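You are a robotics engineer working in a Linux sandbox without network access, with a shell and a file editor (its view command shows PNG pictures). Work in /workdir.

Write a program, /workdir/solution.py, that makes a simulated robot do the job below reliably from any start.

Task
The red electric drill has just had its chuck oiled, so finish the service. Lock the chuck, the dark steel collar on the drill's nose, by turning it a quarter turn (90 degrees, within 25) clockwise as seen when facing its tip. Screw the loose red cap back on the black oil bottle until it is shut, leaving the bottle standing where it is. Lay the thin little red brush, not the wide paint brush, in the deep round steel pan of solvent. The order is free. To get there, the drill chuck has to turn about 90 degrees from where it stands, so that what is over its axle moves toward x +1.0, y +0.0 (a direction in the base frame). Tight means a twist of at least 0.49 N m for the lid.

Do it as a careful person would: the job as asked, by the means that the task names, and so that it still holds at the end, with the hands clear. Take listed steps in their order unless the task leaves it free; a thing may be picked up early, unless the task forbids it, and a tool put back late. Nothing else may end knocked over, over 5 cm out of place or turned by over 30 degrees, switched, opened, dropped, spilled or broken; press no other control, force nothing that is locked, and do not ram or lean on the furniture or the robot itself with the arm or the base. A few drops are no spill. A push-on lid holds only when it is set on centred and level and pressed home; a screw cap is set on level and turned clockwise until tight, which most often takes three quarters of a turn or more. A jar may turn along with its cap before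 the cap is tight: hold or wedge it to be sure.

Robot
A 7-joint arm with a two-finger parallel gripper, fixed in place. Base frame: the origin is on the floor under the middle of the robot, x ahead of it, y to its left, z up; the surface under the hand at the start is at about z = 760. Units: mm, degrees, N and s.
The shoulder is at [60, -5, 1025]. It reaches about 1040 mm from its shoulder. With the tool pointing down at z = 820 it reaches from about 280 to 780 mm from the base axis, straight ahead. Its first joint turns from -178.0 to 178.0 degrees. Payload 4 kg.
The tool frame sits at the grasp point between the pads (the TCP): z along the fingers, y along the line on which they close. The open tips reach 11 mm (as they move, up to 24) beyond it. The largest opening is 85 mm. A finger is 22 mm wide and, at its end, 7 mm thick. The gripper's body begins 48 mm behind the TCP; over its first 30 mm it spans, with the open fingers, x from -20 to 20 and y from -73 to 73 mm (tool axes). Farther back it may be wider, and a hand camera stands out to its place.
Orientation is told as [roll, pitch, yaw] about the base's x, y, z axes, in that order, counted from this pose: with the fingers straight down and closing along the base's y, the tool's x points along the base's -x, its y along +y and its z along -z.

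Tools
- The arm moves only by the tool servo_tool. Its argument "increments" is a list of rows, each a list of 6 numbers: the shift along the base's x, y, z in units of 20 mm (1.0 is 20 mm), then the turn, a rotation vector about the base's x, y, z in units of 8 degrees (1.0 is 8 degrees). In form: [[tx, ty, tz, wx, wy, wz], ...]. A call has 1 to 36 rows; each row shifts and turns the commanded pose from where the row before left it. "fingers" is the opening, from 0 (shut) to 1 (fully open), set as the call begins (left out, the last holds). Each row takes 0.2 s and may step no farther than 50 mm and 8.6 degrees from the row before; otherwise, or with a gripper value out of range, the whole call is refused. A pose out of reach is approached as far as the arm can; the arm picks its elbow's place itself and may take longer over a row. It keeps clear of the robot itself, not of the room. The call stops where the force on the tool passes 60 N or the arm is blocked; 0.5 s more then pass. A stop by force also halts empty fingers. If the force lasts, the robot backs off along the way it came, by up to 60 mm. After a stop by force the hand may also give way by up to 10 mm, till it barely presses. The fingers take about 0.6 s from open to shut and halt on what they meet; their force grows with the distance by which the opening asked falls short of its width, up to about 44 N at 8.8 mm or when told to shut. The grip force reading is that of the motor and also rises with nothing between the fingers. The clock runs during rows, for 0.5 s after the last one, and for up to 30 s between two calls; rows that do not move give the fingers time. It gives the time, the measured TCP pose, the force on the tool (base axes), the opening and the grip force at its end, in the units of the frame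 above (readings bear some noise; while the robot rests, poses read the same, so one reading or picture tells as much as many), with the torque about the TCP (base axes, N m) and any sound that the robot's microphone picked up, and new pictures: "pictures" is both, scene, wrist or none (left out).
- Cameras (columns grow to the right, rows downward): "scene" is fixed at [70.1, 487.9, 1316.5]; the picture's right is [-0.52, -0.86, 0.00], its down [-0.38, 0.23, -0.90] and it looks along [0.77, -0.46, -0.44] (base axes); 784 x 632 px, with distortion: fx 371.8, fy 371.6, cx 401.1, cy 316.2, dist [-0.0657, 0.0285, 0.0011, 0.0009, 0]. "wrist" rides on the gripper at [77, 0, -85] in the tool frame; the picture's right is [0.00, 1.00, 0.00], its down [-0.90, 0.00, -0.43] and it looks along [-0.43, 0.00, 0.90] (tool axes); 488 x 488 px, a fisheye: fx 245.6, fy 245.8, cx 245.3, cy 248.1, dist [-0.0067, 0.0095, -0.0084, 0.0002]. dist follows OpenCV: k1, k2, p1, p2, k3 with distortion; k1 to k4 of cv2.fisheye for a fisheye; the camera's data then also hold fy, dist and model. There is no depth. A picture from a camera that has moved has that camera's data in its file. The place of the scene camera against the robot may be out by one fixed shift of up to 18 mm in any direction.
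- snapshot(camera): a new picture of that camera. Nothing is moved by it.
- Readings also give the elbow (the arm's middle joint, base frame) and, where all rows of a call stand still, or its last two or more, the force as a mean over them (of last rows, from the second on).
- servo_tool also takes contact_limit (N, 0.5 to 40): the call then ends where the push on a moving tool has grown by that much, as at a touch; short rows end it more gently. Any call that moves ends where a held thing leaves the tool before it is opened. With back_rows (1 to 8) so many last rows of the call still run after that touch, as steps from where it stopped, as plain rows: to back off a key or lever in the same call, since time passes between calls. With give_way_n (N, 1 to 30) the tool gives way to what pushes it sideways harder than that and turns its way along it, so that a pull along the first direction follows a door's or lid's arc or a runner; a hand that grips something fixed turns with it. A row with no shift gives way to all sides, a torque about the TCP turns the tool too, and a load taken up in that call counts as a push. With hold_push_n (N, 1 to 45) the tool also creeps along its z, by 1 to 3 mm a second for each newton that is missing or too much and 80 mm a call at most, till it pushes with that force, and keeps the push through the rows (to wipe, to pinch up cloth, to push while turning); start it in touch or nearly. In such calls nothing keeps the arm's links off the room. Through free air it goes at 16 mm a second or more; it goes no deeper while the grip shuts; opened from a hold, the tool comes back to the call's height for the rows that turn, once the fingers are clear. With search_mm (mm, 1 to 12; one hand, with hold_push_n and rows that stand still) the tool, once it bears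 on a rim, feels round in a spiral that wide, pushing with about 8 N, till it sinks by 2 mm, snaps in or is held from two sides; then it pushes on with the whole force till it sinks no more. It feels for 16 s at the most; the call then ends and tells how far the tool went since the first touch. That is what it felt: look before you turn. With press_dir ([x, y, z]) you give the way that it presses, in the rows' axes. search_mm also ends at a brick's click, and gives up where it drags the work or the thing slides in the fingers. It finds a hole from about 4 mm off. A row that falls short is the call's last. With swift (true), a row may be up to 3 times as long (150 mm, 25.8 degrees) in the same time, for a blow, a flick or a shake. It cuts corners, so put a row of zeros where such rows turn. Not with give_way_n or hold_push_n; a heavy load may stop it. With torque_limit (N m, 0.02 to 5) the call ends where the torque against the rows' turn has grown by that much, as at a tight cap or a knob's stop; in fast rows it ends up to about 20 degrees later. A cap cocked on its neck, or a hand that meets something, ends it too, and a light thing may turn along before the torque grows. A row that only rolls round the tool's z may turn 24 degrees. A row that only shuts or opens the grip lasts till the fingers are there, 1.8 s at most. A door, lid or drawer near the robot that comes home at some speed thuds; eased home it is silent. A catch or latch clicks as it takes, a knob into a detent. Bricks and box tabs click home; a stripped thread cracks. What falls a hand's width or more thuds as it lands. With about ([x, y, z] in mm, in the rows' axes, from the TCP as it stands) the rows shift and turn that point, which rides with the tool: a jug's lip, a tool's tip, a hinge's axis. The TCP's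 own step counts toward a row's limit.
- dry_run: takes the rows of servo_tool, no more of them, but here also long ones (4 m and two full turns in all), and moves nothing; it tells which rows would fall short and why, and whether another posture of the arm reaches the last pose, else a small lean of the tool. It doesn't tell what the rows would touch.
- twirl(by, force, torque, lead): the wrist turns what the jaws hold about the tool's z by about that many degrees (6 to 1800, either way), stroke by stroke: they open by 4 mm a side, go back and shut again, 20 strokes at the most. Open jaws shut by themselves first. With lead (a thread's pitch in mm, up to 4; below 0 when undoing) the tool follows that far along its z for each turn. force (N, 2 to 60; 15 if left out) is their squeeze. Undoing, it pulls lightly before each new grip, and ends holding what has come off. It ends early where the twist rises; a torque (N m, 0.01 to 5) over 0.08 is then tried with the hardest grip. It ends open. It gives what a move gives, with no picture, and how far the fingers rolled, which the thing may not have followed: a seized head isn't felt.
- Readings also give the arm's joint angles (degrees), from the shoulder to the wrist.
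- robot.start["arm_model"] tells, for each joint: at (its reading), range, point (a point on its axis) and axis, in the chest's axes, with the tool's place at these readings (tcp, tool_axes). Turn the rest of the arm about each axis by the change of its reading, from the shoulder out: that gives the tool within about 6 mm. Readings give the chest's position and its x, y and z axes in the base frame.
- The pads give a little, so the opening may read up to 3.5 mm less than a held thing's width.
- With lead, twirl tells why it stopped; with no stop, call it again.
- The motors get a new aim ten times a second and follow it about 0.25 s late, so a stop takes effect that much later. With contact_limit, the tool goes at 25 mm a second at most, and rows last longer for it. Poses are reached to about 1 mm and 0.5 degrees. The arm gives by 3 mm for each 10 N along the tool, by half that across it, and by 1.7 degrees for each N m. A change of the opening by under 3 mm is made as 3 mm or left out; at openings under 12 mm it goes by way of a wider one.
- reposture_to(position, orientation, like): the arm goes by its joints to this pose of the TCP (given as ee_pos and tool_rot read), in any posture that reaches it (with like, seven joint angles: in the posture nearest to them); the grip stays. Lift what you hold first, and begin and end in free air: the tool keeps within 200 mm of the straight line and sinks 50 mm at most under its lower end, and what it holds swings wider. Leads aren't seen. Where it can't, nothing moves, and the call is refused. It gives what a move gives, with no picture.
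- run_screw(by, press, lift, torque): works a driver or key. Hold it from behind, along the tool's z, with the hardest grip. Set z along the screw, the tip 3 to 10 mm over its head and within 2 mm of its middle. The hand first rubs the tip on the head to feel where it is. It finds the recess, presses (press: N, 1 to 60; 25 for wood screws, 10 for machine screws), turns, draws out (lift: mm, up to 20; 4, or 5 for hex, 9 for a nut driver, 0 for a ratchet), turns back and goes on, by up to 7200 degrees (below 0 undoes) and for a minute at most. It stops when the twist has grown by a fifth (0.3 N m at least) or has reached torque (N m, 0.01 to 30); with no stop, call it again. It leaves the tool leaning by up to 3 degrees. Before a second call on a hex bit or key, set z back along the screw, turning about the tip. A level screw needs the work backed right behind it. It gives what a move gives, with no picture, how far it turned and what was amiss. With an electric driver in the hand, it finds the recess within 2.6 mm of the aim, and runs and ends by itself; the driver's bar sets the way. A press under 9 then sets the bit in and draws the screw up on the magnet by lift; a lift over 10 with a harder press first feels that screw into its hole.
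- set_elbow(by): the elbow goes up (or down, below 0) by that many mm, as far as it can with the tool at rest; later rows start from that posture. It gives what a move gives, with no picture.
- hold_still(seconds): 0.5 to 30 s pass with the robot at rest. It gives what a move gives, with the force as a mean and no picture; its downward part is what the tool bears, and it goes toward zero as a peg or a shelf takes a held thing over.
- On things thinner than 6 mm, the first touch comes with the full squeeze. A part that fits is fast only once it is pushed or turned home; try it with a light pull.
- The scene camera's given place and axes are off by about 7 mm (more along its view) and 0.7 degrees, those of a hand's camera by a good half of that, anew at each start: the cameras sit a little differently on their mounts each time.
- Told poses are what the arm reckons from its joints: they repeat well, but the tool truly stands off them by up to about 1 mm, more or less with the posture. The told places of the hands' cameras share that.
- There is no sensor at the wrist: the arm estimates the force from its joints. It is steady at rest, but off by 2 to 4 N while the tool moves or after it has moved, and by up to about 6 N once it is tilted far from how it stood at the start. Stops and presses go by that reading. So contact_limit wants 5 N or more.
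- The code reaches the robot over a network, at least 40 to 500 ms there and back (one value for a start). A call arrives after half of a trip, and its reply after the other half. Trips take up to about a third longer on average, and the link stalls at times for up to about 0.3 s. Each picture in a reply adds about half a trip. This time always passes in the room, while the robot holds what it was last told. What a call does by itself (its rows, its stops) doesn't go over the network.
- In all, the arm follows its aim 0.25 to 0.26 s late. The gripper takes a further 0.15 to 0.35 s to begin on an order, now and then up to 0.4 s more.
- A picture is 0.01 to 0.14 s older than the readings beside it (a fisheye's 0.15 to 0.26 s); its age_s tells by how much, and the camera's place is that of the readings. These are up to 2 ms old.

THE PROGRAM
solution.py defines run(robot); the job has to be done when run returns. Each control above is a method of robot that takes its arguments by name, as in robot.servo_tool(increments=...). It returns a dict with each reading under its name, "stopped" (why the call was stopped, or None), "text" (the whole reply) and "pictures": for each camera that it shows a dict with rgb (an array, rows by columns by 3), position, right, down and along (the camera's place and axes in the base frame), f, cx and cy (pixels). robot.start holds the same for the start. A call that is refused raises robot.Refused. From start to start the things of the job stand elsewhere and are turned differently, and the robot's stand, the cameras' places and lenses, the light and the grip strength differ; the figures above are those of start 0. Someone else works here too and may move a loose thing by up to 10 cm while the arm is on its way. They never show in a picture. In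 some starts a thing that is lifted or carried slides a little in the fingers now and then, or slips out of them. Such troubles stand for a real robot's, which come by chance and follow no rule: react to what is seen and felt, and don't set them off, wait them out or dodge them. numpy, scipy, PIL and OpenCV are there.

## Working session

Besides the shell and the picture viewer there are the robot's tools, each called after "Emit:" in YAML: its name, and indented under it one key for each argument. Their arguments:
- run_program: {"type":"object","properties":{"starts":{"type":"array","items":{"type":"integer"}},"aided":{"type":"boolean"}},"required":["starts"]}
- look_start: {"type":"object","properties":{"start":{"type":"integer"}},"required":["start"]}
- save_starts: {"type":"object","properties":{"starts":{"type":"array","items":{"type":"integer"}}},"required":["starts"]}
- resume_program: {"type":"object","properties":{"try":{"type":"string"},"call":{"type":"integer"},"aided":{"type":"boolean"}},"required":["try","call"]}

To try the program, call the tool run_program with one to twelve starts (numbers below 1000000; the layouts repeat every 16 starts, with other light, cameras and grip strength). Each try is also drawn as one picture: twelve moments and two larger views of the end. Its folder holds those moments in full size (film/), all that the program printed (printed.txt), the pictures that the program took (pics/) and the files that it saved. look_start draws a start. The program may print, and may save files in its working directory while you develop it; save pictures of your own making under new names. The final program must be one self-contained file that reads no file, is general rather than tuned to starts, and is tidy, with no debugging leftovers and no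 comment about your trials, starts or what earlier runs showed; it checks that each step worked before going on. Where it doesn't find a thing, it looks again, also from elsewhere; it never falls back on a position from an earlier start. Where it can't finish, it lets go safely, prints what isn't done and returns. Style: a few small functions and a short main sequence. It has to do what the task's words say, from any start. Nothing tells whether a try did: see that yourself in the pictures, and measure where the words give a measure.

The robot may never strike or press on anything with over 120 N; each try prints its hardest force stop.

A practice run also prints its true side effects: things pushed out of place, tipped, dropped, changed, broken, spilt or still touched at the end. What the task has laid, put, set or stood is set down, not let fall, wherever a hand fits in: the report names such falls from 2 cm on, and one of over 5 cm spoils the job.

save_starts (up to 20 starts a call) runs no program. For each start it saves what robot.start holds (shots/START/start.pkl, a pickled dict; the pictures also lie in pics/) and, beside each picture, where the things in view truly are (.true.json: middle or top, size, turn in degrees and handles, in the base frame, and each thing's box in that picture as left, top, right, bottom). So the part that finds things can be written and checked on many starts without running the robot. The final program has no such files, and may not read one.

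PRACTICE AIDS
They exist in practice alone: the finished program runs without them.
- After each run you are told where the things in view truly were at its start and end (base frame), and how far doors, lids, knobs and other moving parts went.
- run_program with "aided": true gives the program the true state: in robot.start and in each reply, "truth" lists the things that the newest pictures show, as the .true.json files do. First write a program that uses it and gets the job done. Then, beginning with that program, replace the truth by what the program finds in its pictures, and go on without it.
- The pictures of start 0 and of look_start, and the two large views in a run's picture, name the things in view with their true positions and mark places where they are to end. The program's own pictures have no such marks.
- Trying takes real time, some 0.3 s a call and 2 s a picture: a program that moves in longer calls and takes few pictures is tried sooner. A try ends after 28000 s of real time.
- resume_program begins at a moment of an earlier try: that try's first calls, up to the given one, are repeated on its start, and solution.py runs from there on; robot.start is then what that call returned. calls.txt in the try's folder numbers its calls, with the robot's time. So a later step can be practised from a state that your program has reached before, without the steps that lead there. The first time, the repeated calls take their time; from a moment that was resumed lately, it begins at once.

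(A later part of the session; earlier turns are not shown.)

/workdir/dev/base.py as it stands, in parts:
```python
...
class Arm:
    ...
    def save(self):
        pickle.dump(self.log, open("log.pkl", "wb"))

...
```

```bash
cd /workdir; sed -n 330,660p solution.py
```

```text
    c, s = np.cos(angle), np.sin(angle)
    return np.vstack([np.c_[a * np.sign(c) * np.abs(c) ** (2 / n), b * np.sign(s) * np.abs(s) ** (2 / n), 0 * c + z]
                      for z, a, b, n in sections])


def lathe(*profile):
    """Points on a round body along z, given as (height, radius) pairs."""
    return rings(*[(z, r, r, 2) for z, r in profile])


def placed(points, origin, yaw=0.0):
    c, s = np.cos(np.radians(yaw)), np.sin(np.radians(yaw))
    return points @ np.array([[c, s, 0], [-s, c, 0], [0, 0, 1]]) + origin


def edge_steps(view, image, points, gap, count=96):
    """How the image changes, going outwards, along the convex outline of some points, and where that is seen."""
    hull = cv2.convexHull(view.project(points).astype(np.float32))[:, 0]
    sides = np.roll(hull, -1, axis=0) - hull
    lengths = np.linalg.norm(sides, axis=1) + 1e-6
    ends = np.cumsum(lengths)
    way = (np.arange(count) + 0.5) / count * ends[-1]
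    k = np.searchsorted(ends, way)
    along = sides[k] / lengths[k, None]
    spots = hull[k] + along * (way - ends[k] + lengths[k])[:, None]
    outward = along[:, ::-1] * [1, -1]
    probes = spots + np.array([-gap, -gap / 2, gap / 2, gap])[:, None, None] * outward
    values = sample(image, probes)
    return (values[2] + values[3] - values[0] - values[1]) / 2, sample(view.free, probes).min(axis=0)


def darker_inside(view, points, gap):
    steps, seen = edge_steps(view, view.light, points, gap)
    return np.mean(np.tanh(steps * 1.5) * seen)


def light_edge(view, points, gap):
    steps, seen = edge_steps(view, view.light, points, gap)
    return np.mean(np.tanh(np.abs(steps) * 1.5) * seen)


def redder_inside(view, points, gap):
    steps, seen = edge_steps(view, view.red, points, gap)
    return np.mean(np.tanh(-steps * 2) * seen)


def any_edge(view, points, gap):
    light, seen = edge_steps(view, view.light, points, gap)
    yellow, _ = edge_steps(view, view.yellow, points, gap)
    return np.mean(np.tanh(2 * np.hypot(light, 1.5 * yellow)) * seen)


def best_fit(score, guess, doubt):
    """The parameters within some doubt of a guess with the best score(parameters, gap), and that score."""
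    guess, doubt = np.array(guess, float), np.array(doubt, float)
    x = differential_evolution(lambda y: -score(y, 4.0), list(zip(guess - doubt, guess + doubt)), popsize=12,
                               maxiter=25, tol=0.02, seed=0, polish=False).x
    result = minimize(lambda y: -score(y, 1.5), x, method="Nelder-Mead",
                      options=dict(initial_simplex=np.vstack([x, x + np.eye(len(x))]), xatol=0.05, fatol=1e-4))
    return result.x, -result.fun


# ---------------------------------------------------------------- finding things

def strip(x0, x1, y0, y1):
    return lambda x, y: (x0 <= x) & (x <= x1) & (y0 <= abs(y)) & (abs(y) <= y1)


def band(r0, r1):
    return lambda x, y: (r0 <= np.hypot(x, y)) & (np.hypot(x, y) <= r1)


def lying(points, height):
    """A round body laid on its side, with its axis along x."""
    return points[:, ::-1] + UP * height


Place = namedtuple("Place", "p yaw")

# pattern: (colour, height, region, weight) as seen from above, tried at each of the yaws
# doubt: how far off in x, y and yaw the pattern's match may be
# outlines: (kind of edge, points) for the exact fit
# least: the scores of pattern and outlines under which the thing counts as not found
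# solids: (from x, to x, half width, corner radius, height) to keep the hand away from
Kind = namedtuple("Kind", "name pattern yaws doubt outlines least solids")

CAP_SHAPE = lathe((0, CAP_RADIUS), (CAP_HEIGHT - 2, CAP_RADIUS), (CAP_HEIGHT, CAP_RADIUS - 2))
BOTTLE_SHAPE = rings((0, 58, 27, 4.5), (152, 58, 27, 4.5), (NECK_HEIGHT, NECK_RADIUS, NECK_RADIUS, 2))
NECK_SHAPE = lathe((0, NECK_RADIUS))
BRUSH_HEAD = lying(lathe((60, 7), (101, 8)), 5)

CAP = Kind(
    "cap",
    [("red", 11, band(0, 16), 1), ("red", 11, band(32, 44), -3)],
    [0], (8, 8, 1), [(redder_inside, CAP_SHAPE)], (0.45, 0.17), [(-20, 20, 20, 20, CAP_HEIGHT)])
BRUSH = Kind(
    "brush",
    [("red", 5, strip(-60, 60, 0, 4), 1), ("red", 5, strip(-60, 60, 13, 22), -3)],
    range(0, 180, 6), (8, 8, 6), [(redder_inside, lying(lathe((-60, 5), (60, 5)), 5))], (0.25, 0.1),
    [(-101, 101, 8, 0, 10)])
PAN = Kind(
    "pan",
    [("yellow", 31, band(0, 90), 1), ("yellow", 31, band(110, 135), -1)],
    [0], (20, 20, 1), [(any_edge, lathe((PAN_HEIGHT, PAN_RADIUS)))], (0.1, 0.24),
    [(-120, 120, 120, 120, PAN_HEIGHT)])
BOTTLE = Kind(
    "bottle",
    [("dark", z, strip(-50, 50, 0, 22), 0.25) for z in (15, 80, 145)]
    + [("dark", 205, band(0, 16), 0.25), ("dark", 145, band(85, 115), -0.5), ("yellow", 80, band(0, 30), -1)],
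    range(0, 180, 15), (25, 25, 90),
    [(light_edge, BOTTLE_SHAPE)], (0.3, 0.17),
    [(-59, 59, 29, 18, 170), (-42, 42, 25, 20, 195), (-20, 20, 20, 20, 228)])
CHUCK = Kind(
    "chuck",
    [("red", 33, strip(50, 210, 0, 38), 1), ("red", 33, strip(-40, 34, 0, 60), -1),
     ("red", 33, strip(40, 105, 42, 65), -1), ("dark", 33, strip(-25, 38, 0, 13), 0.3)],
    range(0, 360, 8), (30, 30, 15),
    [(darker_inside, lying(lathe((-36, 3), (-17, 15.6), (-10, 18), (12, 17), (40, 21)), CHUCK_HEIGHT)),
     (redder_inside, lying(lathe((47, 27), (80, 30), (108, 38), (204, 38)), CHUCK_HEIGHT))],
    (0.45, 0.08), [(42, 100, 30, 0, 62), (100, 206, 42, 0, 67), (130, 200, 145, 0, 55)])
KINDS = [BOTTLE, CAP, CHUCK, PAN, BRUSH]


def colour_map(views, grid, colour):
    """How much of a colour the views agree to see in each cell of a grid."""
    total, weight = 0.0, 0.3
    for view in views:
        image = {"red": (view.red - 0.12) / 0.25, "yellow": (view.yellow - 0.04) / 0.1,
                 "dark": (-view.light - 0.3) / 0.5}[colour]
        uv = view.project(grid.points)
        steep = (view.eye[2] - grid.z) / np.linalg.norm(grid.points - view.eye, axis=2) > 0.3
        seen = sample(view.free, uv) * steep
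        total, weight = total + sample(np.clip(image, 0, 1), uv) * seen, weight + seen
    return (total / weight).astype(np.float32)


def search(kind, views, floor, area, cell=3.0, span=72):
    """The score, x, y and yaw of the best match of a thing's colour pattern in an area."""
    low, high = np.array(area[0]) - cell * span, np.array(area[1]) + cell * span
    maps = {(colour, z): colour_map(views, Grid(low, high, cell, floor + z), colour)
            for colour, z, _, _ in kind.pattern}
    x, y = np.meshgrid(*[np.arange(-span, span + 1) * cell] * 2)
    best = []
    for yaw in kind.yaws:
        c, s, _ = heading(yaw)
        match = 0.0
        for colour, z, region, weight in kind.pattern:
            mask = region(c * x + s * y, c * y - s * x).astype(np.float32)
            match = match + weight * cv2.matchTemplate(maps[colour, z], mask, cv2.TM_CCORR) / mask.sum()
        _, peak, _, cells = cv2.minMaxLoc(match)
        best.append((peak, *(np.array(area[0]) + np.array(cells) * cell), yaw))
    return max(best)


def outline_score(outlines, views, origin, yaw=0.0, gap=1.5):
    return np.mean([edge(view, placed(points, origin, yaw), gap) for view in views for edge, points in outlines])


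def locate(kind, views, floor, area):
    """The place of a thing as some views show it, or None."""
    match, *guess = search(kind, views, floor, area)
    fit, score = best_fit(lambda q, gap: outline_score(kind.outlines, views, at(q, floor), q[2], gap),
                          guess, kind.doubt)
    return Place(at(fit, floor), fit[2]) if match > kind.least[0] and score > kind.least[1] else None


def around(p, radius):
    return p[:2] - radius, p[:2] + radius


# ---------------------------------------------------------------- the work bench

def hand_points(opening):
    """Points on the outside of the hand and the wrist, in the tool frame."""
    half = opening / 2
    knuckle = 63 + 10 * opening / FULL_OPENING
    side = [(11, half + 8, finger_reach(opening)), (11, half + 14, -8), (20, half + 33, -32),
            (20, knuckle, -48), (20, knuckle, -78)]
    fingers = [np.linspace(a, b, 4) * [i, j, 1] for a, b in zip(side, side[1:]) for i in (-1, 0, 1) for j in (-1, 1)]
    cameras = [[x, y, z] for x in (-58, -35, 40, 60, 80, 103) for y in (-35, 0, 35) for z in (-66, -105)]
    module = [[87, y, z] for y in (-45, 0, 45) for z in (-123, -150)]
    return np.vstack(fingers + [cameras, module, lathe(*[(z, 45) for z in range(-300, -70, 22)])])


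def distance_to(kind, place, points):
    """The least distance between some points and a thing."""
    x, y, z = placed(points - place.p, 0.0, -place.yaw).T
    gaps = []
    for x0, x1, half, corner, top in kind.solids:
        dx, dy = np.abs(x - (x0 + x1) / 2) - (x1 - x0) / 2 + corner, np.abs(y) - half + corner
        level = np.hypot(np.maximum(dx, 0), np.maximum(dy, 0)) + np.minimum(np.maximum(dx, dy), 0) - corner
        gaps.append(np.where((level > 0) & (z > top), np.hypot(level, z - top), np.maximum(level, z - top)))
    return np.min(gaps)


class Bench:
    """The arm, and what is known about the things before it."""

    def __init__(self, robot):
        self.arm = Arm(robot)
        self.mount, self.floor = None, BENCH_Z
        self.places = {}
        self.taken_at = None
        self.bottle_yaw, self.drags = None, 0
        self.chuck_angle = 0.0
        self.blocked_grips = []

    def unfold(self):
        """Bring the arm into the posture, elbow up, in which the last joint has its whole range to offer."""
        (x, y, z), yaw, _ = SURVEY[0]
        self.arm.read(self.arm.robot.reposture_to(position=[x, y, self.floor + z], orientation=[0, 0, yaw],
                                                  like=[15, 25, 0, 65, 0, 90, 150]))

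    def park(self):
        self.travel(Pose(*HOME))

    def view(self):
        picture = self.arm.picture()
        return View(picture, self.arm.pose, self.arm.width, np.zeros(6) if self.mount is None else self.mount)

    def clearance(self, poses, opening, kinds):
        """The least distance between the hand in some poses and the things of some kinds."""
        hand = hand_points(opening)
        points = np.vstack([pose.p + hand @ pose.R.T for pose in poses])
        return min([distance_to(kind, self.places[kind.name], points) for kind in kinds if kind.name in self.places],
                   default=np.inf)

    def travel(self, goal):
        """Go up, across and down; low where the way keeps well away from the bottle."""
        for height in (LOW_TRAVEL, TRAVEL):
            a, b = (Pose(at(end.p, max(end.p[2], self.floor + height)), end.yaw, end.lean).within_reach()
                    for end in (self.arm.pose, goal))
            way = [a.towards(b, part) for part in np.linspace(0, 1, 25)]
            wanted = min(100, self.clearance([self.arm.pose, goal], self.arm.width, [BOTTLE]) - 5)
            if BOTTLE.name in self.places and self.clearance(way, self.arm.width, [BOTTLE]) > wanted:
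                break
        self.arm.move(a, b, goal.within_reach())

    def survey(self, shift=(0, 0)):
        """Look over the whole bench from several sides and note where the things are."""
        views = []
        for (x, y, z), yaw, lean in SURVEY:
            self.travel(Pose((x + shift[0], y + shift[1], self.floor + z), yaw, lean))
            views.append(self.view())
        if self.mount is None:
            mount, floor, agreeing = calibrate(views, self.floor)
            if agreeing < 100:
                return
            self.mount, self.floor = mount, floor
        found = {kind.name: locate(kind, views, self.floor, WORK_AREA) for kind in KINDS}
        self.places = {name: place for name, place in found.items() if place}

    def where(self, kind):
        """A thing's last known place; if there is none, search for it, also from other places."""
        for shift in ((0, 0), (-60, 140), (-40, -140)):
            if kind.name not in self.places:
                self.survey(shift)
        if kind.name not in self.places:
            raise Trouble(f"the {kind.name} is nowhere to be seen")
        return self.places[kind.name]

    def spot(self, kind, views):
        """Find a thing near its last known place in fresh views."""
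        place = locate(kind, views, self.floor, around(self.places.pop(kind.name).p, 130))
        if not place:
            raise Trouble(f"the {kind.name} is not where it was")
        self.places[kind.name] = place
        return place

    def look_at(self, kind, vantage):
        """Look at a thing from the pose that vantage gives for its place, until that place holds."""
        place = self.where(kind)
        for _ in range(4):
            self.travel(vantage(place))
            view = self.view()
            expected, place = place, self.spot(kind, [view])
            if apart(place.p, expected.p) < 8:
                return place, view
        raise Trouble(f"the {kind.name} does not stay in one place")

    def room(self, poses, opening, kinds):
        """The hand's clearance in some poses and on the way down to them."""
        return self.clearance([pose.moved(UP * rise) for pose in poses for rise in (0, 20, 40, 90, 140)], opening, kinds)

    def roomiest(self, options, opening, kinds):
        """Of some lists of poses, the one with most room on the way down and least strain on the wrist."""
        def merit(poses):
            strain = max(abs(pose.yaw - middle_yaw(pose.p)) for pose in poses)
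            return (min(self.room(poses, opening, kinds), 30) - 2 * max(strain - 150, 0)
                    - 0.02 * abs(poses[0].yaw - self.arm.pose.yaw))
        return max(options, key=merit)

    def lower(self, pose, beyond=0.0):
        """Go down to a pose, or a little beyond it, as far as nothing is in the way; tell the height left."""
        for _ in range(2):
            self.arm.follow(pose.moved(-UP * beyond), step=3, contact_limit=6)
            left = self.arm.pose.p[2] - pose.p[2]
            if left < 5:
                break
            self.arm.move(self.arm.pose.moved(UP * 3))
        return left

    def clasp(self, kind, width):
        self.arm.grip(0)
        if abs(self.arm.width - width) > 3:
            raise Trouble(f"the fingers closed to {self.arm.width:.0f} mm and not on the {kind.name}")

    def let_go(self):
        """Set down what is carried where it was taken, open the fingers and back away."""
        arm = self.arm
        if self.taken_at and arm.width > 5:
            self.travel(self.taken_at.moved(UP * 30))
            self.lower(self.taken_at, beyond=5)
        self.taken_at = None
        arm.grip(arm.width + 14)
        if arm.pose.p[2] < self.floor + TRAVEL:
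            arm.follow(arm.pose.backed(50).within_reach())


# ---------------------------------------------------------------- the cap

def over(bench, place, height, yaw, back=30.0):
    """A pose above a place, drawn back so that the fingers do not hide it."""
    return Pose(at(place.p, bench.floor + height) + heading(yaw) * back, yaw)


def find_bottle(bench):
    """Look at the bottle from four sides; tell the middle of its top and whether the cap is on it."""
    for _ in range(3):
        expected, views = bench.where(BOTTLE), []
        middle = middle_yaw(expected.p)
```

```bash
cd /workdir; sed -n 660,960p solution.py
```

```text
        middle = middle_yaw(expected.p)
        for roll in sorted((-135, -45, 45, 135), reverse=bench.arm.pose.yaw > middle):
            bench.travel(over(bench, expected, TRAVEL, middle + roll))
            views.append(bench.view())
        place = bench.spot(BOTTLE, views)
        crown = lathe((0, 6), (0, 12)) + place.p + UP * (CAP_SEAT + CAP_HEIGHT)
        capped = np.median([sample(view.red, view.project(crown)) for view in views]) > 0.35
        outline, height = ((redder_inside, CAP_SHAPE), CAP_SEAT) if capped else ((any_edge, NECK_SHAPE), NECK_HEIGHT)
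        top, score = best_fit(lambda q, gap: outline_score([outline], views, q, gap=gap),
                              place.p + UP * height, (3, 3, 5))
        if apart(place.p, expected.p) < 15 and apart(top, place.p) < 4 and score > 0.25:
            return top, capped
    raise Trouble("the bottle's top is not seen clearly")


def take_cap(bench):
    """Grip the cap twice, a quarter turn apart, which centres it under the wrist."""
    arm, opening = bench.arm, 62

    def grips(place):
        p = place.p + UP * CAP_HOLD
        options = [[Pose(p, middle_yaw(p) + roll), Pose(p, middle_yaw(p) + roll + 90)] for roll in range(-150, 61, 15)]
        return bench.roomiest(options, opening, [BOTTLE, CHUCK, PAN, BRUSH])

    arm.grip(opening)
    place, _ = bench.look_at(CAP, lambda place: grips(place)[0].backed(75))
    first, second = grips(place)
    bench.travel(first.backed(30))
    if bench.lower(first) > 3:
        raise Trouble("something is in the way of the cap")
    arm.settle(first)
    bench.clasp(CAP, 2 * CAP_RADIUS)
    arm.grip(opening)
    arm.move(second)
    arm.settle(second, within=0.3)
    bench.clasp(CAP, 2 * CAP_RADIUS)
    bench.taken_at = second
    del bench.places[CAP.name]


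def cap_in_hand(view):
    """Where the picture shows the middle of the held cap's rim, in the tool frame."""
    r, g, b = cv2.split(view.colour)
    red = r - np.maximum(g, b)
    red /= np.percentile(red, 99.5)

    def score(q, gap):
        steps, _ = edge_steps(view, red, view.tool.p + (CAP_SHAPE * [1, 1, -1] + q) @ view.tool.R.T, gap)
        return np.mean(np.tanh(-2 * steps))

    rim, quality = best_fit(score, (0, 0, CAP_HOLD), (12, 2, 14))
    if quality < 0.3:
        raise Trouble("the cap does not sit well in the fingers")
    return rim * [1, 0, 1]


def seat_cap(bench, seat, bias):
    """Dab the cap on the neck along a spiral until it sinks, allowing for any slide in the fingers."""
    arm = bench.arm
    bench.travel(seat.backed(CAP_HOLD + 36))
    for dab in range(26):
        rim = cap_in_hand(bench.view()) - bias
        if arm.pose.p[2] - rim[2] < seat.p[2] + 6:
            return
        seated = seat.moved(heading(137.5 * dab) * 0.65 * np.sqrt(dab) - seat.R @ rim)
        above = seated.backed(NECK_DEPTH + 4)
        clear = arm.pose.backed(max(above.p[2] - arm.pose.p[2], 0))
        arm.follow(clear, above, seated.backed(-4), step=3, contact_limit=6)
    raise Trouble("the cap does not go onto the neck")


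def put_cap_on(bench, neck):
    take_cap(bench)
    bias = cap_in_hand(bench.view()) - UP * (bench.arm.pose.p[2] - bench.floor)
    yaw = middle_yaw(neck) + 135
    bench.travel(over(bench, bench.where(BOTTLE), TRAVEL, yaw))
    view = bench.view()
    seen, score = best_fit(lambda q, gap: any_edge(view, NECK_SHAPE + at(q, neck[2]), gap), neck[:2], (6, 6))
    if score < 0.25 or apart(seen, neck) > 3:
        neck, _ = find_bottle(bench)
    seat_cap(bench, Pose(at(neck, bench.floor + CAP_SEAT), yaw), bias)
    bench.taken_at = None
    bench.let_go()


def grip_cap(bench, top, roll):
    pose = Pose(top + UP * (CAP_HOLD - 1), middle_yaw(top) + roll)
    bench.arm.grip(58)
    bench.travel(pose.backed(45))
    if bench.lower(pose) > 4:
        raise Trouble("something is in the way of the cap")
    bench.arm.settle(pose, within=0.4)
    bench.clasp(CAP, 2 * CAP_RADIUS)


def bottle_turn(bench):
    """How far the bottle, held by its cap, stands turned from how it stood at first."""
    view = bench.view()
    feet = [at(view.tool.p, bench.floor) + [x, y, 0] for x in (-3, 0, 3) for y in (-3, 0, 3)]
    score, angle = max((light_edge(view, placed(BOTTLE_SHAPE, foot, bench.bottle_yaw + angle), 3), angle)
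                       for foot in feet for angle in range(-90, 90, 2))
    return angle


def screw_down(bench):
    """Turn the cap in brisk strokes, pressing the bottle to the bench, and undo any turn of the bottle.

    The bottle's friction holds it until the cap is tight, so strokes that drag it along show that it is.
    """
    arm = bench.arm
    lowest = arm.pose.p[2] - 9
    turned = bottle_turn(bench)
    for _ in range(12):
        if bench.drags and abs(turned) > 5:
            arm.move(arm.pose.turned(UP * -turned, arm.pose.p))
            turned = bottle_turn(bench)
        if bench.drags >= DRAGS or arm.pose.yaw < middle_yaw(arm.pose.p) - 112 or arm.pose.p[2] < lowest:
            return
        arm.rest(4, hold_push_n=SCREW_PUSH)
        stopped = arm.servo([[0, 0, 0, 0, 0, -12]] * 4, hold_push_n=SCREW_PUSH, torque_limit=SCREW_TORQUE)
        if stopped and "torque" not in stopped:
            raise Trouble("screwing was cut short: " + stopped)
        arm.rest(6, hold_push_n=2)
        before, turned = turned, bottle_turn(bench)
        if stopped or turned < before - 15:
            bench.drags += 1


def shut_bottle(bench):
    for _ in range(8):
        top, capped = find_bottle(bench)
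        yaw = bench.where(BOTTLE).yaw
        if not capped or bench.bottle_yaw is None:
            bench.bottle_yaw, bench.drags = yaw, 0
        if not capped:
            put_cap_on(bench, top)
        elif bench.drags < DRAGS or abs(wrap(yaw - bench.bottle_yaw, 180)) > 10:
            grip_cap(bench, top, -65 if bench.drags else 150)
            screw_down(bench)
            bench.let_go()
        else:
            return
    raise Trouble("the cap does not get tight")


# ---------------------------------------------------------------- the chuck

def chuck_pose(place, pitch, roll):
    """A grip on the chuck, leant towards the drill's body by pitch and rolled round its axle."""
    axle = heading(place.yaw)
    middle = place.p + UP * CHUCK_HEIGHT + axle * 3
    upright = Pose(middle, wrist_yaw(middle, place.yaw + 180), np.cross(UP, axle) * pitch)
    return upright.backed(10).turned(axle * roll, middle)


def plan_stroke(bench, place):
    """The pitch, first roll and sweep of a long stroke that is within reach and clear of the bottle."""
    def merit(stroke):
        pitch, first, sweep = stroke
        poses = [chuck_pose(place, pitch, first + sweep * part) for part in (0, 0.25, 0.5, 0.75, 1)]
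        way = [poses[2].backed(back).moved(UP * rise) for back, rise in ((60, 0), (130, 0), (130, 60))]
        room = bench.clearance(poses + way, CHUCK_OPENING, [BOTTLE, CHUCK, PAN])
        overreach = max(max(pose.stretch() for pose in poses + way[:1]) - WRIST_REACH, 0)
        return min(room, 18) - 5 * overreach + 0.2 * sweep - 0.1 * pitch - 0.01 * abs(first + sweep / 2)

    return max([(pitch, first, sweep) for pitch in (0, 4, 8, 11) for sweep in (45, 30, 18)
                for first in range(-35, 36 - sweep, 5)], key=merit)


def lock_chuck(bench):
    arm = bench.arm

    def vantage(place):
        pitch, first, sweep = plan_stroke(bench, place)
        return chuck_pose(place, pitch, first + sweep / 2).backed(130)

    arm.grip(CHUCK_OPENING)
    place, _ = bench.look_at(CHUCK, vantage)
    pitch, first, sweep = plan_stroke(bench, place)
    roll = first + sweep / 2

    def roll_to(goal, **options):
        rolls = np.linspace(roll, goal, int(abs(goal - roll) / 5) + 2)[1:]
        arm.move(*[chuck_pose(place, pitch, angle) for angle in rolls], **options)
        return goal

    arm.move(chuck_pose(place, pitch, roll).backed(45))
    if bench.lower(chuck_pose(place, pitch, roll)) > 3:
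        raise Trouble("something is in the way of the chuck")
    while bench.chuck_angle < 85:
        roll = roll_to(first)
        arm.settle(chuck_pose(place, pitch, roll))
        bench.clasp(CHUCK, 36)
        gripped = arm.pose.R
        try:
            roll = roll_to(first + min(sweep, 90 - bench.chuck_angle), torque_limit=0.6)
        finally:
            bench.chuck_angle += Rotation.from_matrix(arm.pose.R @ gripped.T).as_rotvec(degrees=True) @ heading(place.yaw)
        arm.grip(CHUCK_OPENING)
    roll_to(first + sweep / 2)
    arm.move(vantage(place).within_reach())
    if apart(bench.spot(CHUCK, [bench.view()]).p, place.p) > 10:
        raise Trouble("the drill has shifted")


# ---------------------------------------------------------------- the brush

def pan_grip(bench, pan, overhang=0.0):
    """The roomiest pose that lays the brush, whose middle is some way along the tool's x, on the pan's floor."""
    yaws = middle_yaw(pan.p) + np.arange(-150, 151, 30)
    options = [[Pose(pan.p + UP * 28 + heading(yaw) * overhang, yaw)] for yaw in yaws]
    return bench.roomiest(options, 30, [BOTTLE, CHUCK])[0]


def inspect_pan(bench):
    return bench.look_at(PAN, lambda pan: over(bench, pan, 150, pan_grip(bench, pan).yaw, back=40))


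def brush_in_pan(bench):
    pan, view = inspect_pan(bench)
    return locate(BRUSH, [view], bench.floor + 5, around(pan.p, 50)) is not None


def take_brush(bench):
    """Pinch the handle where there is room, the tips just off the bench; tell the overhang along the tool's x."""
    arm, opening, others = bench.arm, 32, [BOTTLE, CHUCK, PAN, CAP]

    def grip(p, yaw):
        options = [[Pose(p + UP * finger_reach(opening), wrist_yaw(p, yaw + flip))] for flip in (0, 180)]
        return bench.roomiest(options, opening, others)[0]

    arm.grip(opening)
    handle, view = bench.look_at(BRUSH, lambda handle: grip(*handle).backed(110))
    head = max((handle.yaw, handle.yaw + 180),
               key=lambda yaw: outline_score([(any_edge, BRUSH_HEAD)], [view], handle.p, yaw))
    middle = handle.p + heading(head) * 20
    shifts = [shift for shift in BRUSH_GRIPS if shift not in bench.blocked_grips] or BRUSH_GRIPS
    poses = {shift: grip(middle + heading(head) * shift, head) for shift in shifts}
    shift = max(shifts, key=lambda shift: min(bench.room([poses[shift]], opening, others), 10))
    pose = poses[shift]
    bench.travel(pose.backed(PAN_HEIGHT))
    if bench.lower(pose, beyond=8) > 5:
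        bench.blocked_grips.append(shift)
        raise Trouble("something is in the way of the brush")
    arm.move(arm.pose.backed(2.5))
    bench.clasp(BRUSH, 10)
    bench.taken_at = arm.pose
    return (middle - pose.p) @ pose.R[:, 0]


def soak_brush(bench):
    arm = bench.arm
    if brush_in_pan(bench):
        return
    overhang = take_brush(bench)
    pan, _ = inspect_pan(bench)
    pose = pan_grip(bench, pan, overhang)
    bench.travel(pose.backed(PAN_HEIGHT + 5))
    if bench.lower(pose, beyond=8) > 10:
        raise Trouble("the brush does not get down to the pan's floor")
    bench.taken_at = None
    arm.move(arm.pose.backed(1.5))
    bench.let_go()
    if not brush_in_pan(bench):
        raise Trouble("the brush is not in the pan")


# ---------------------------------------------------------------- the job

def succeeds(step, bench):
    try:
        step(bench)
        return True
    except (Trouble, bench.arm.robot.Refused) as trouble:
        print(f"{step.__name__}: {trouble}")
        return False


def attempt(step, bench, tries=5):
    """Try a step until it has worked, letting go and looking over the bench afresh after each trouble."""
    for _ in range(tries):
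        if succeeds(step, bench):
            return True
        succeeds(Bench.let_go, bench)
        succeeds(Bench.survey, bench)
    return False


def run(robot):
    bench = Bench(robot)
    succeeds(Bench.unfold, bench)
    jobs = {"the bottle is not shut": shut_bottle, "the chuck is not locked": lock_chuck,
            "the brush is not in the pan": soak_brush}
    undone = [lack for lack, step in jobs.items() if not attempt(step, bench)]
    succeeds(Bench.park, bench)
    print("Not done: " + "; ".join(undone) if undone else "The service is finished.")
```

```bash
cd /workdir; awk 'length>120{print FILENAME": "FNR": "length}' solution.py; python3 -m pyflakes solution.py 2>/dev/null; python3 -c "import solution"; grep -n "truth\|open(" solution.py; cp solution.py dev/final_v1.py
```

```text
solution.py: 612: 121
solution.py: 857: 122
```

Emit:
run_program:
  starts: [100,101,102,103,104,105,106,107,108,109,110,111]

```text
start 100: the program ran to its end; ended at 438 s after 244 calls; force stops 0; side effects: none; picture: runs/017_start100/film.png
truly, at the start (base frame, mm): drill chuck middle [700.0, 331.0, 793.0], turned to -0.0 degrees (shut 0.0, open 360.0); motor oil bottle middle [638.0, 149.0, 871.0], turned -73.0 degrees; small grease brush middle [429.0, 183.0, 765.0], turned -133.0 degrees; parts wash pan middle [661.0, -99.0, 798.0], turned 159.0 degrees
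truly, at the end (base frame, mm): drill chuck middle [700.0, 330.0, 793.0], turned to -90.8 degrees (shut 0.0, open 360.0); motor oil bottle middle [641.0, 146.0, 871.0], turned -71.0 degrees; parts wash pan middle [661.0, -99.0, 798.0], turned 159.0 degrees; lid middle [641.0, 146.0, 976.0], turned -14.0 degrees
truly, parts that move: drill chuck turns from 0 (shut) to 360 (open) degrees: -0 at the start, -90.9 to -0 on the way, -90.8 at the end; drill trigger slides from 0 (shut) to 6 (open) mm: -0 at the start, -0 to -0 on the way, -0 at the end; roller lever turns from 0 (shut) to 18 (open) degrees: 0.1 at the start, 0.1 to 0.1 on the way, 0.1 at the end; selector wheel turns from -36 (shut) to 36 (open) degrees: 0 at the start, 0 to 0 on the way, 0 at the end; lever roller turns from 0 (shut) to 360 (open) degrees: 0.1 at the start, 0.1 to 0.1 on the way, 0.1 at the end
The service is finished.

start 101: the program ran to its end; ended at 348 s after 236 calls; force stops 0; side effects: none; picture: runs/017_start101/film.png
truly, at the start (base frame, mm): drill chuck middle [600.0, 381.0, 793.0], turned to -0.0 degrees (shut 0.0, open 360.0); motor oil bottle middle [627.0, 270.0, 871.0], turned -10.0 degrees; small grease brush middle [360.0, 319.0, 765.0], turned -13.0 degrees; parts wash pan middle [553.0, -14.0, 798.0], turned -75.0 degrees; lid middle [370.0, 380.0, 771.0], turned -90.0 degrees; spark plug middle [350.0, 600.0, 810.0], turned -70.0 degrees; cylinder head middle [350.0, 600.0, 782.0], turned -70.0 degrees
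truly, at the end (base frame, mm): drill chuck middle [600.0, 381.0, 793.0], turned to -92.9 degrees (shut 0.0, open 360.0); motor oil bottle middle [627.0, 269.0, 871.0], turned -12.0 degrees; parts wash pan middle [553.0, -14.0, 798.0], turned -75.0 degrees; lid middle [627.0, 269.0, 976.0], turned 44.0 degrees
truly, parts that move: drill chuck turns from 0 (shut) to 360 (open) degrees: -0 at the start, -92.9 to -0 on the way, -92.9 at the end; drill trigger slides from 0 (shut) to 6 (open) mm: -0 at the start, -0 to -0 on the way, -0 at the end; roller lever turns from 0 (shut) to 18 (open) degrees: 0.1 at the start, 0.1 to 0.1 on the way, 0.1 at the end; lever roller turns from 0 (shut) to 360 (open) degrees: 0.1 at the start, 0.1 to 0.1 on the way, 0.1 at the end; selector wheel turns from -36 (shut) to 36 (open) degrees: 0 at the start, 0 to 0 on the way, 0 at the end
The service is finished.

start 102: the program ran to its end; ended at 399 s after 263 calls; force stops 0; side effects: none; picture: runs/017_start102/film.png
truly, at the start (base frame, mm): drill chuck middle [650.0, 331.0, 793.0], turned to -0.0 degrees (shut 0.0, open 360.0); motor oil bottle middle [562.0, 226.0, 871.0], turned -71.0 degrees; small grease brush middle [358.0, -168.0, 765.0], turned -73.0 degrees; parts wash pan middle [744.0, 14.0, 798.0], turned -179.0 degrees
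truly, at the end (base frame, mm): drill chuck middle [650.0, 331.0, 793.0], turned to -88.6 degrees (shut 0.0, open 360.0); motor oil bottle middle [560.0, 224.0, 871.0], turned -70.0 degrees; parts wash pan middle [744.0, 14.0, 798.0], turned -179.0 degrees; lid middle [560.0, 224.0, 976.0], turned -18.0 degrees
truly, parts that move: drill chuck turns from 0 (shut) to 360 (open) degrees: -0 at the start, -88.6 to 0.1 on the way, -88.6 at the end; drill trigger slides from 0 (shut) to 6 (open) mm: -0 at the start, -0 to -0 on the way, -0 at the end; roller lever turns from 0 (shut) to 18 (open) degrees: 0.1 at the start, 0.1 to 0.1 on the way, 0.1 at the end; selector wheel turns from -36 (shut) to 36 (open) degrees: 0 at the start, 0 to 0 on the way, 0 at the end
The service is finished.

start 103: the program ran to its end; ended at 358 s after 243 calls; force stops 0; side effects: none; picture: runs/017_start103/film.png
truly, at the start (base frame, mm): drill chuck middle [600.0, 381.0, 793.0], turned to -0.0 degrees (shut 0.0, open 360.0); motor oil bottle middle [664.0, 208.0, 871.0], turned -174.0 degrees; small grease brush middle [362.0, 248.0, 765.0], turned 72.0 degrees; parts wash pan middle [580.0, -60.0, 798.0], turned -38.0 degrees; lid middle [370.0, 380.0, 771.0], turned -90.0 degrees
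truly, at the end (base frame, mm): drill chuck middle [599.0, 380.0, 793.0], turned to -94.1 degrees (shut 0.0, open 360.0); motor oil bottle middle [663.0, 209.0, 871.0], turned -175.0 degrees; parts wash pan middle [580.0, -60.0, 798.0], turned -38.0 degrees; lid middle [663.0, 209.0, 976.0], turned 27.0 degrees
truly, parts that move: drill chuck turns from 0 (shut) to 360 (open) degrees: -0 at the start, -94.1 to -0 on the way, -94.1 at the end; drill trigger slides from 0 (shut) to 6 (open) mm: -0 at the start, -0 to -0 on the way, -0 at the end; roller lever turns from 0 (shut) to 18 (open) degrees: 0.1 at the start, 0.1 to 0.1 on the way, 0.1 at the end; selector wheel turns from -36 (shut) to 36 (open) degrees: 0 at the start, 0 to 0 on the way, 0 at the end; lever roller turns from 0 (shut) to 360 (open) degrees: 0.1 at the start, 0.1 to 0.1 on the way, 0.1 at the end
The service is finished.

start 104: the program ran to its end; ended at 367 s after 264 calls; force stops 0; side effects: none; picture: runs/017_start104/film.png
truly, at the start (base frame, mm): drill chuck middle [650.0, 381.0, 793.0], turned to -0.0 degrees (shut 0.0, open 360.0); motor oil bottle middle [640.0, 196.0, 871.0], turned 160.0 degrees; small grease brush middle [387.0, 119.0, 765.0], turned 31.0 degrees; parts wash pan middle [662.0, -55.0, 798.0], turned 84.0 degrees
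truly, at the end (base frame, mm): drill chuck middle [650.0, 380.0, 793.0], turned to -90.4 degrees (shut 0.0, open 360.0); motor oil bottle middle [642.0, 192.0, 871.0], turned 162.0 degrees; parts wash pan middle [662.0, -55.0, 798.0], turned 84.0 degrees; lid middle [642.0, 192.0, 976.0], turned -29.0 degrees
truly, parts that move: drill chuck turns from 0 (shut) to 360 (open) degrees: -0 at the start, -90.7 to -0 on the way, -90.4 at the end; drill trigger slides from 0 (shut) to 6 (open) mm: -0 at the start, -0 to -0 on the way, -0 at the end; roller lever turns from 0 (shut) to 18 (open) degrees: 0.1 at the start, 0.1 to 0.1 on the way, 0.1 at the end; selector wheel turns from -36 (shut) to 36 (open) degrees: 0 at the start, 0 to 0 on the way, 0 at the end; lever roller turns from 0 (shut) to 360 (open) degrees: 0.1 at the start, 0.1 to 0.1 on the way, 0.1 at the end
The service is finished.

start 105: the program ran to its end; ended at 400 s after 261 calls; force stops 0; side effects: none; picture: runs/017_start105/film.png
truly, at the start (base frame, mm): drill chuck middle [700.0, 431.0, 793.0], turned to -0.0 degrees (shut 0.0, open 360.0); motor oil bottle middle [622.0, 201.0, 871.0], turned -99.0 degrees; small grease brush middle [489.0, 324.0, 765.0], turned 8.0 degrees; parts wash pan middle [617.0, -120.0, 798.0], turned -148.0 degrees
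truly, at the end (base frame, mm): drill chuck middle [700.0, 430.0, 793.0], turned to -94.2 degrees (shut 0.0, open 360.0); motor oil bottle middle [622.0, 199.0, 871.0], turned -100.0 degrees; parts wash pan middle [617.0, -120.0, 798.0], turned -148.0 degrees; lid middle [622.0, 199.0, 976.0], turned -30.0 degrees
truly, parts that move: drill chuck turns from 0 (shut) to 360 (open) degrees: -0 at the start, -94.2 to -0 on the way, -94.2 at the end; drill trigger slides from 0 (shut) to 6 (open) mm: -0 at the start, -0 to -0 on the way, -0 at the end; roller lever turns from 0 (shut) to 18 (open) degrees: 0.1 at the start, 0.1 to 0.1 on the way, 0.1 at the end; selector wheel turns from -36 (shut) to 36 (open) degrees: 0 at the start, 0 to 0 on the way, 0 at the end; lever roller turns from 0 (shut) to 360 (open) degrees: 0.1 at the start, 0.1 to 0.1 on the way, 0.1 at the end
The service is finished.

start 106: the program ran to its end; ended at 382 s after 216 calls; force stops 0; side effects: none; picture: runs/017_start106/film.png
truly, at the start (base frame, mm): drill chuck middle [600.0, 331.0, 793.0], turned to -0.0 degrees (shut 0.0, open 360.0); motor oil bottle middle [568.0, 171.0, 871.0], turned -133.0 degrees; small grease brush middle [389.0, 205.0, 765.0], turned -73.0 degrees; parts wash pan middle [578.0, -175.0, 798.0], turned -33.0 degrees
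truly, at the end (base frame, mm): drill chuck middle [600.0, 330.0, 793.0], turned to -91.3 degrees (shut 0.0, open 360.0); motor oil bottle middle [571.0, 168.0, 871.0], turned -133.0 degrees; parts wash pan middle [578.0, -175.0, 798.0], turned -33.0 degrees; lid middle [571.0, 168.0, 976.0], turned 44.0 degrees
truly, parts that move: drill chuck turns from 0 (shut) to 360 (open) degrees: -0 at the start, -91.3 to -0 on the way, -91.3 at the end; drill trigger slides from 0 (shut) to 6 (open) mm: -0 at the start, -0 to -0 on the way, -0 at the end; roller lever turns from 0 (shut) to 18 (open) degrees: 0.1 at the start, 0.1 to 0.1 on the way, 0.1 at the end; selector wheel turns from -36 (shut) to 36 (open) degrees: 0 at the start, 0 to 0 on the way, 0 at the end; lever roller turns from 0 (shut) to 360 (open) degrees: 0.1 at the start, 0.1 to 0.1 on the way, 0.1 at the end
The service is finished.

start 107: the program ran to its end; ended at 426 s after 233 calls; force stops 0; side effects: none; picture: runs/017_start107/film.png
truly, at the start (base frame, mm): drill chuck middle [600.0, 381.0, 793.0], turned to -0.0 degrees (shut 0.0, open 360.0); motor oil bottle middle [569.0, 182.0, 871.0], turned 168.0 degrees; small grease brush middle [447.0, -15.0, 765.0], turned -112.0 degrees; parts wash pan middle [690.0, 6.0, 798.0], turned 2.0 degrees
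truly, at the end (base frame, mm): drill chuck middle [600.0, 380.0, 793.0], turned to -94.0 degrees (shut 0.0, open 360.0); motor oil bottle middle [570.0, 182.0, 871.0], turned 167.0 degrees; parts wash pan middle [690.0, 6.0, 798.0], turned 2.0 degrees; lid middle [570.0, 182.0, 976.0], turned -30.0 degrees
truly, parts that move: drill chuck turns from 0 (shut) to 360 (open) degrees: -0 at the start, -94 to -0 on the way, -94 at the end; drill trigger slides from 0 (shut) to 6 (open) mm: -0 at the start, -0 to -0 on the way, -0 at the end; roller lever turns from 0 (shut) to 18 (open) degrees: 0.1 at the start, 0.1 to 0.1 on the way, 0.1 at the end; selector wheel turns from -36 (shut) to 36 (open) degrees: 0 at the start, 0 to 0 on the way, 0 at the end; lever roller turns from 0 (shut) to 360 (open) degrees: 0.1 at the start, 0.1 to 0.1 on the way, 0.1 at the end
The service is finished.

start 108: the program ran to its end; ended at 393 s after 255 calls; force stops 0; side effects: none; picture: runs/017_start108/film.png
truly, at the start (base frame, mm): drill chuck middle [600.0, 431.0, 793.0], turned to -0.0 degrees (shut 0.0, open 360.0); motor oil bottle middle [595.0, 318.0, 871.0], turned 150.0 degrees; small grease brush middle [378.0, 249.0, 765.0], turned 98.0 degrees; parts wash pan middle [538.0, -1.0, 798.0], turned -113.0 degrees
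truly, at the end (base frame, mm): drill chuck middle [600.0, 430.0, 793.0], turned to -91.1 degrees (shut 0.0, open 360.0); motor oil bottle middle [586.0, 317.0, 871.0], turned 152.0 degrees; parts wash pan middle [538.0, -1.0, 798.0], turned -113.0 degrees; lid middle [586.0, 317.0, 976.0], turned -24.0 degrees
truly, parts that move: drill chuck turns from 0 (shut) to 360 (open) degrees: -0 at the start, -91.1 to -0 on the way, -91.1 at the end; drill trigger slides from 0 (shut) to 6 (open) mm: -0 at the start, -0 to -0 on the way, -0 at the end; roller lever turns from 0 (shut) to 18 (open) degrees: 0.1 at the start, 0.1 to 0.1 on the way, 0.1 at the end; selector wheel turns from -36 (shut) to 36 (open) degrees: 0 at the start, 0 to 0 on the way, 0 at the end; lever roller turns from 0 (shut) to 360 (open) degrees: 0.1 at the start, 0.1 to 0.1 on the way, 0.1 at the end
The service is finished.

start 109: the program ran to its end; ended at 364 s after 245 calls; force stops 0; side effects: none; picture: runs/017_start109/film.png
truly, at the start (base frame, mm): drill chuck middle [650.0, 381.0, 793.0], turned to -0.0 degrees (shut 0.0, open 360.0); motor oil bottle middle [611.0, 219.0, 871.0], turned 30.0 degrees; small grease brush middle [453.0, -5.0, 765.0], turned 122.0 degrees; parts wash pan middle [652.0, -64.0, 798.0], turned 100.0 degrees
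truly, at the end (base frame, mm): drill chuck middle [649.0, 381.0, 793.0], turned to -91.4 degrees (shut 0.0, open 360.0); motor oil bottle middle [614.0, 218.0, 871.0], turned 30.0 degrees; parts wash pan middle [652.0, -64.0, 798.0], turned 100.0 degrees; lid middle [614.0, 218.0, 976.0], turned -28.0 degrees
truly, parts that move: drill chuck turns from 0 (shut) to 360 (open) degrees: -0 at the start, -91.4 to -0 on the way, -91.4 at the end; drill trigger slides from 0 (shut) to 6 (open) mm: -0 at the start, -0 to -0 on the way, -0 at the end; roller lever turns from 0 (shut) to 18 (open) degrees: 0.1 at the start, 0.1 to 0.1 on the way, 0.1 at the end; selector wheel turns from -36 (shut) to 36 (open) degrees: 0 at the start, 0 to 0 on the way, 0 at the end; lever roller turns from 0 (shut) to 360 (open) degrees: 0.1 at the start, 0.1 to 0.1 on the way, 0.1 at the end
The service is finished.

start 110: the program ran to its end; ended at 412 s after 282 calls; force stops 0; side effects: none; picture: runs/017_start110/film.png
truly, at the start (base frame, mm): drill chuck middle [650.0, 331.0, 793.0], turned to -0.0 degrees (shut 0.0, open 360.0); motor oil bottle middle [604.0, 220.0, 871.0], turned 67.0 degrees; small grease brush middle [413.0, -117.0, 765.0], turned -49.0 degrees; parts wash pan middle [644.0, -38.0, 798.0], turned -159.0 degrees; lid middle [420.0, 330.0, 771.0], turned -90.0 degrees
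truly, at the end (base frame, mm): drill chuck middle [650.0, 330.0, 793.0], turned to -91.1 degrees (shut 0.0, open 360.0); motor oil bottle middle [604.0, 221.0, 871.0], turned 68.0 degrees; parts wash pan middle [644.0, -38.0, 798.0], turned -159.0 degrees; lid middle [604.0, 221.0, 976.0], turned -20.0 degrees
truly, parts that move: drill chuck turns from 0 (shut) to 360 (open) degrees: -0 at the start, -91.1 to -0 on the way, -91.1 at the end; drill trigger slides from 0 (shut) to 6 (open) mm: -0 at the start, -0 to -0 on the way, -0 at the end; roller lever turns from 0 (shut) to 18 (open) degrees: 0.1 at the start, 0.1 to 0.1 on the way, 0.1 at the end; lever roller turns from 0 (shut) to 360 (open) degrees: 0.1 at the start, 0.1 to 0.1 on the way, 0.1 at the end; selector wheel turns from -36 (shut) to 36 (open) degrees: 0 at the start, 0 to 0 on the way, 0 at the end
soak_brush: the fingers closed to 0 mm and not on the brush
The service is finished.

start 111: the program ran to its end; ended at 373 s after 264 calls; force stops 0; side effects: none; picture: runs/017_start111/film.png
truly, at the start (base frame, mm): drill chuck middle [700.0, 381.0, 793.0], turned to -0.0 degrees (shut 0.0, open 360.0); motor oil bottle middle [647.0, 182.0, 871.0], turned 169.0 degrees; small grease brush middle [471.0, 212.0, 765.0], turned -45.0 degrees; parts wash pan middle [677.0, -72.0, 798.0], turned -170.0 degrees
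truly, at the end (base frame, mm): drill chuck middle [699.0, 380.0, 793.0], turned to -90.1 degrees (shut 0.0, open 360.0); motor oil bottle middle [648.0, 178.0, 871.0], turned 171.0 degrees; parts wash pan middle [677.0, -72.0, 798.0], turned -170.0 degrees; lid middle [648.0, 178.0, 976.0], turned -26.0 degrees
truly, parts that move: drill chuck turns from 0 (shut) to 360 (open) degrees: -0 at the start, -90.1 to -0 on the way, -90.1 at the end; drill trigger slides from 0 (shut) to 6 (open) mm: -0 at the start, -0 to -0 on the way, -0 at the end; roller lever turns from 0 (shut) to 18 (open) degrees: 0.1 at the start, 0.1 to 0.1 on the way, 0.1 at the end; selector wheel turns from -36 (shut) to 36 (open) degrees: 0 at the start, 0 to 0 on the way, 0 at the end; lever roller turns from 0 (shut) to 360 (open) degrees: 0.1 at the start, 0.1 to 0.1 on the way, 0.1 at the end
The service is finished.
```

View /workdir/runs/017_start110/film.png

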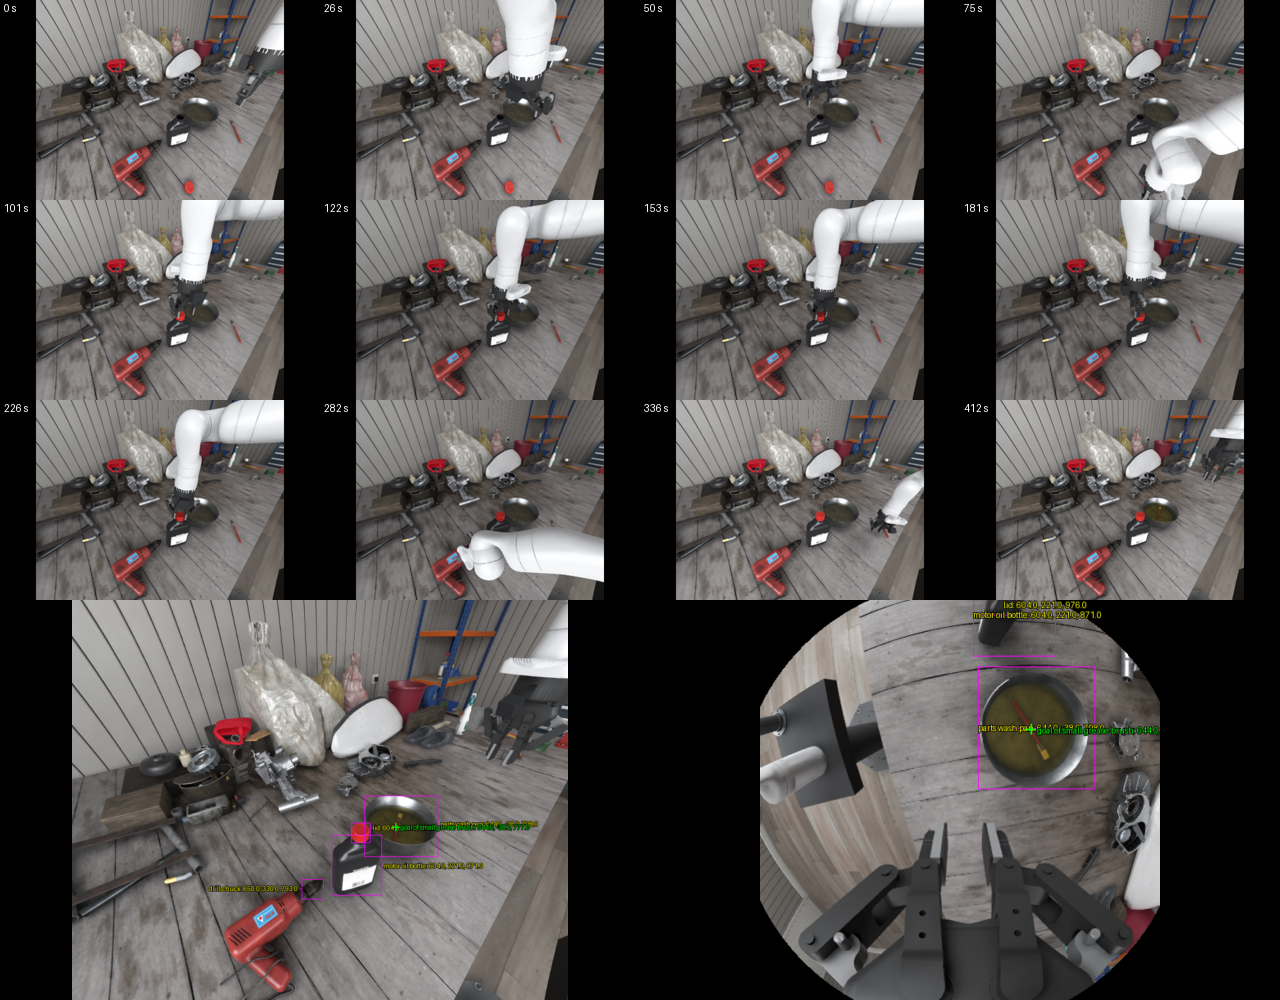

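```bash
cd /workdir; ls runs/017_start110 runs/017_start110/film; ls runs/017_start110/pics | tail -8; head -5 runs/017_start110/calls.txt; cat runs/017_start110/pics/$(ls runs/017_start110/pics | grep json | tail -1); cat dev/rep.py
```

```text
runs/017_start110:
calls.txt
film
film.png
pics
printed.txt
solution.py

runs/017_start110/film:
00_0s.png
01_26s.png
02_50s.png
03_75s.png
04_101s.png
05_122s.png
06_153s.png
07_181s.png
08_226s.png
09_282s.png
10_336s.png
11_412s.png
299_wrist.json
299_wrist.png
304_wrist.json
304_wrist.png
311_wrist.json
311_wrist.png
320_wrist.json
320_wrist.png
1 3.6 s reposture_to
2 4.8 s servo_tool
3 5.6 s servo_tool
4 5.7 s snapshot
5 9.3 s servo_tool
{"position": [659.6, -73.5, 993.8], "right": [-0.8984, -0.4393, -0.0021], "down": [-0.3974, 0.8104, 0.4307], "along": [-0.1875, 0.3877, -0.9025], "f": 245.6, "cx": 245.3, "cy": 248.1, "fy": 245.8, "dist": [-0.0067, 0.0095, -0.0084, 0.0002], "model": "fisheye", "age_s": 0.177}import sys,re,pickle,numpy as np
for run in sys.argv[1:]:
    L=open(f'/workdir/runs/{run}/log.txt').read().splitlines()
    print('==',run)
    rel0=None;rel=None;last=None;tot=0;out=[];brush=None
    for l in L:
        m=re.search(r'bottle\[(\d+), (-?\d+), (\d+)\]/(-?[\d.]+) lid\[(\d+), (-?\d+), (\d+)\]/(-?[\d.]+)',l)
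        if m and 970<int(m.group(7))<981 and abs(int(m.group(1))-int(m.group(5)))<4:
            r=float(m.group(8))-float(m.group(4))
            if last is not None: tot+=-((r-last+180)%360-180)
            last=r
            if not out or out[-1]!=round(tot): out.append(round(tot))
        b=re.search(r'brush(\[.*?\]/-?[\d.]+)',l)
        if b: brush=b.group(1)
        if re.search(r'TROUBLE|Traceback| seat |brush grip|crack|thud|click',l): print('  ',l[:150])
    print('   thread',out,'brush',brush)
```

```bash
cd /workdir; cat > dev/ends.py <<'EOF'
import sys,glob,os
from PIL import Image, ImageDraw
runs=sys.argv[2:]
W=320
cols=4
rows=(len(runs)+cols-1)//cols
im=Image.new('RGB',(cols*W,rows*W))
for i,r in enumerate(runs):
    f=Image.open(f'runs/{r}/film.png').convert('RGB')
    c=f.crop((760,600,1160,1000)).resize((W,W))
    ImageDraw.Draw(c).text((4,W-14),r,fill=(255,255,0))
    im.paste(c,((i%cols)*W,(i//cols)*W))
im.save(sys.argv[1])
EOF
python3 dev/ends.py /tmp/ends017.png $(ls runs | grep ^017); ls runs/017_start110/pics/*.png | tail -14; python3 - <<'EOF'
from PIL import Image, ImageDraw
import glob
fs=sorted(glob.glob('/workdir/runs/017_start110/pics/*wrist.png'))[-12:]
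im=Image.new('RGB',(4*320,3*320))
for i,f in enumerate(fs):
    c=Image.open(f).convert('RGB').resize((320,320)); ImageDraw.Draw(c).text((4,4),f[-13:],fill=(255,255,0)); im.paste(c,((i%4)*320,(i//4)*320))
im.save('/tmp/m110.png')
EOF
```

```text
runs/017_start110/pics/228_wrist.png
runs/017_start110/pics/263_wrist.png
runs/017_start110/pics/266_wrist.png
runs/017_start110/pics/270_wrist.png
runs/017_start110/pics/280_wrist.png
runs/017_start110/pics/283_wrist.png
runs/017_start110/pics/286_wrist.png
runs/017_start110/pics/290_wrist.png
runs/017_start110/pics/293_wrist.png
runs/017_start110/pics/296_wrist.png
runs/017_start110/pics/299_wrist.png
runs/017_start110/pics/304_wrist.png
runs/017_start110/pics/311_wrist.png
runs/017_start110/pics/320_wrist.png
```

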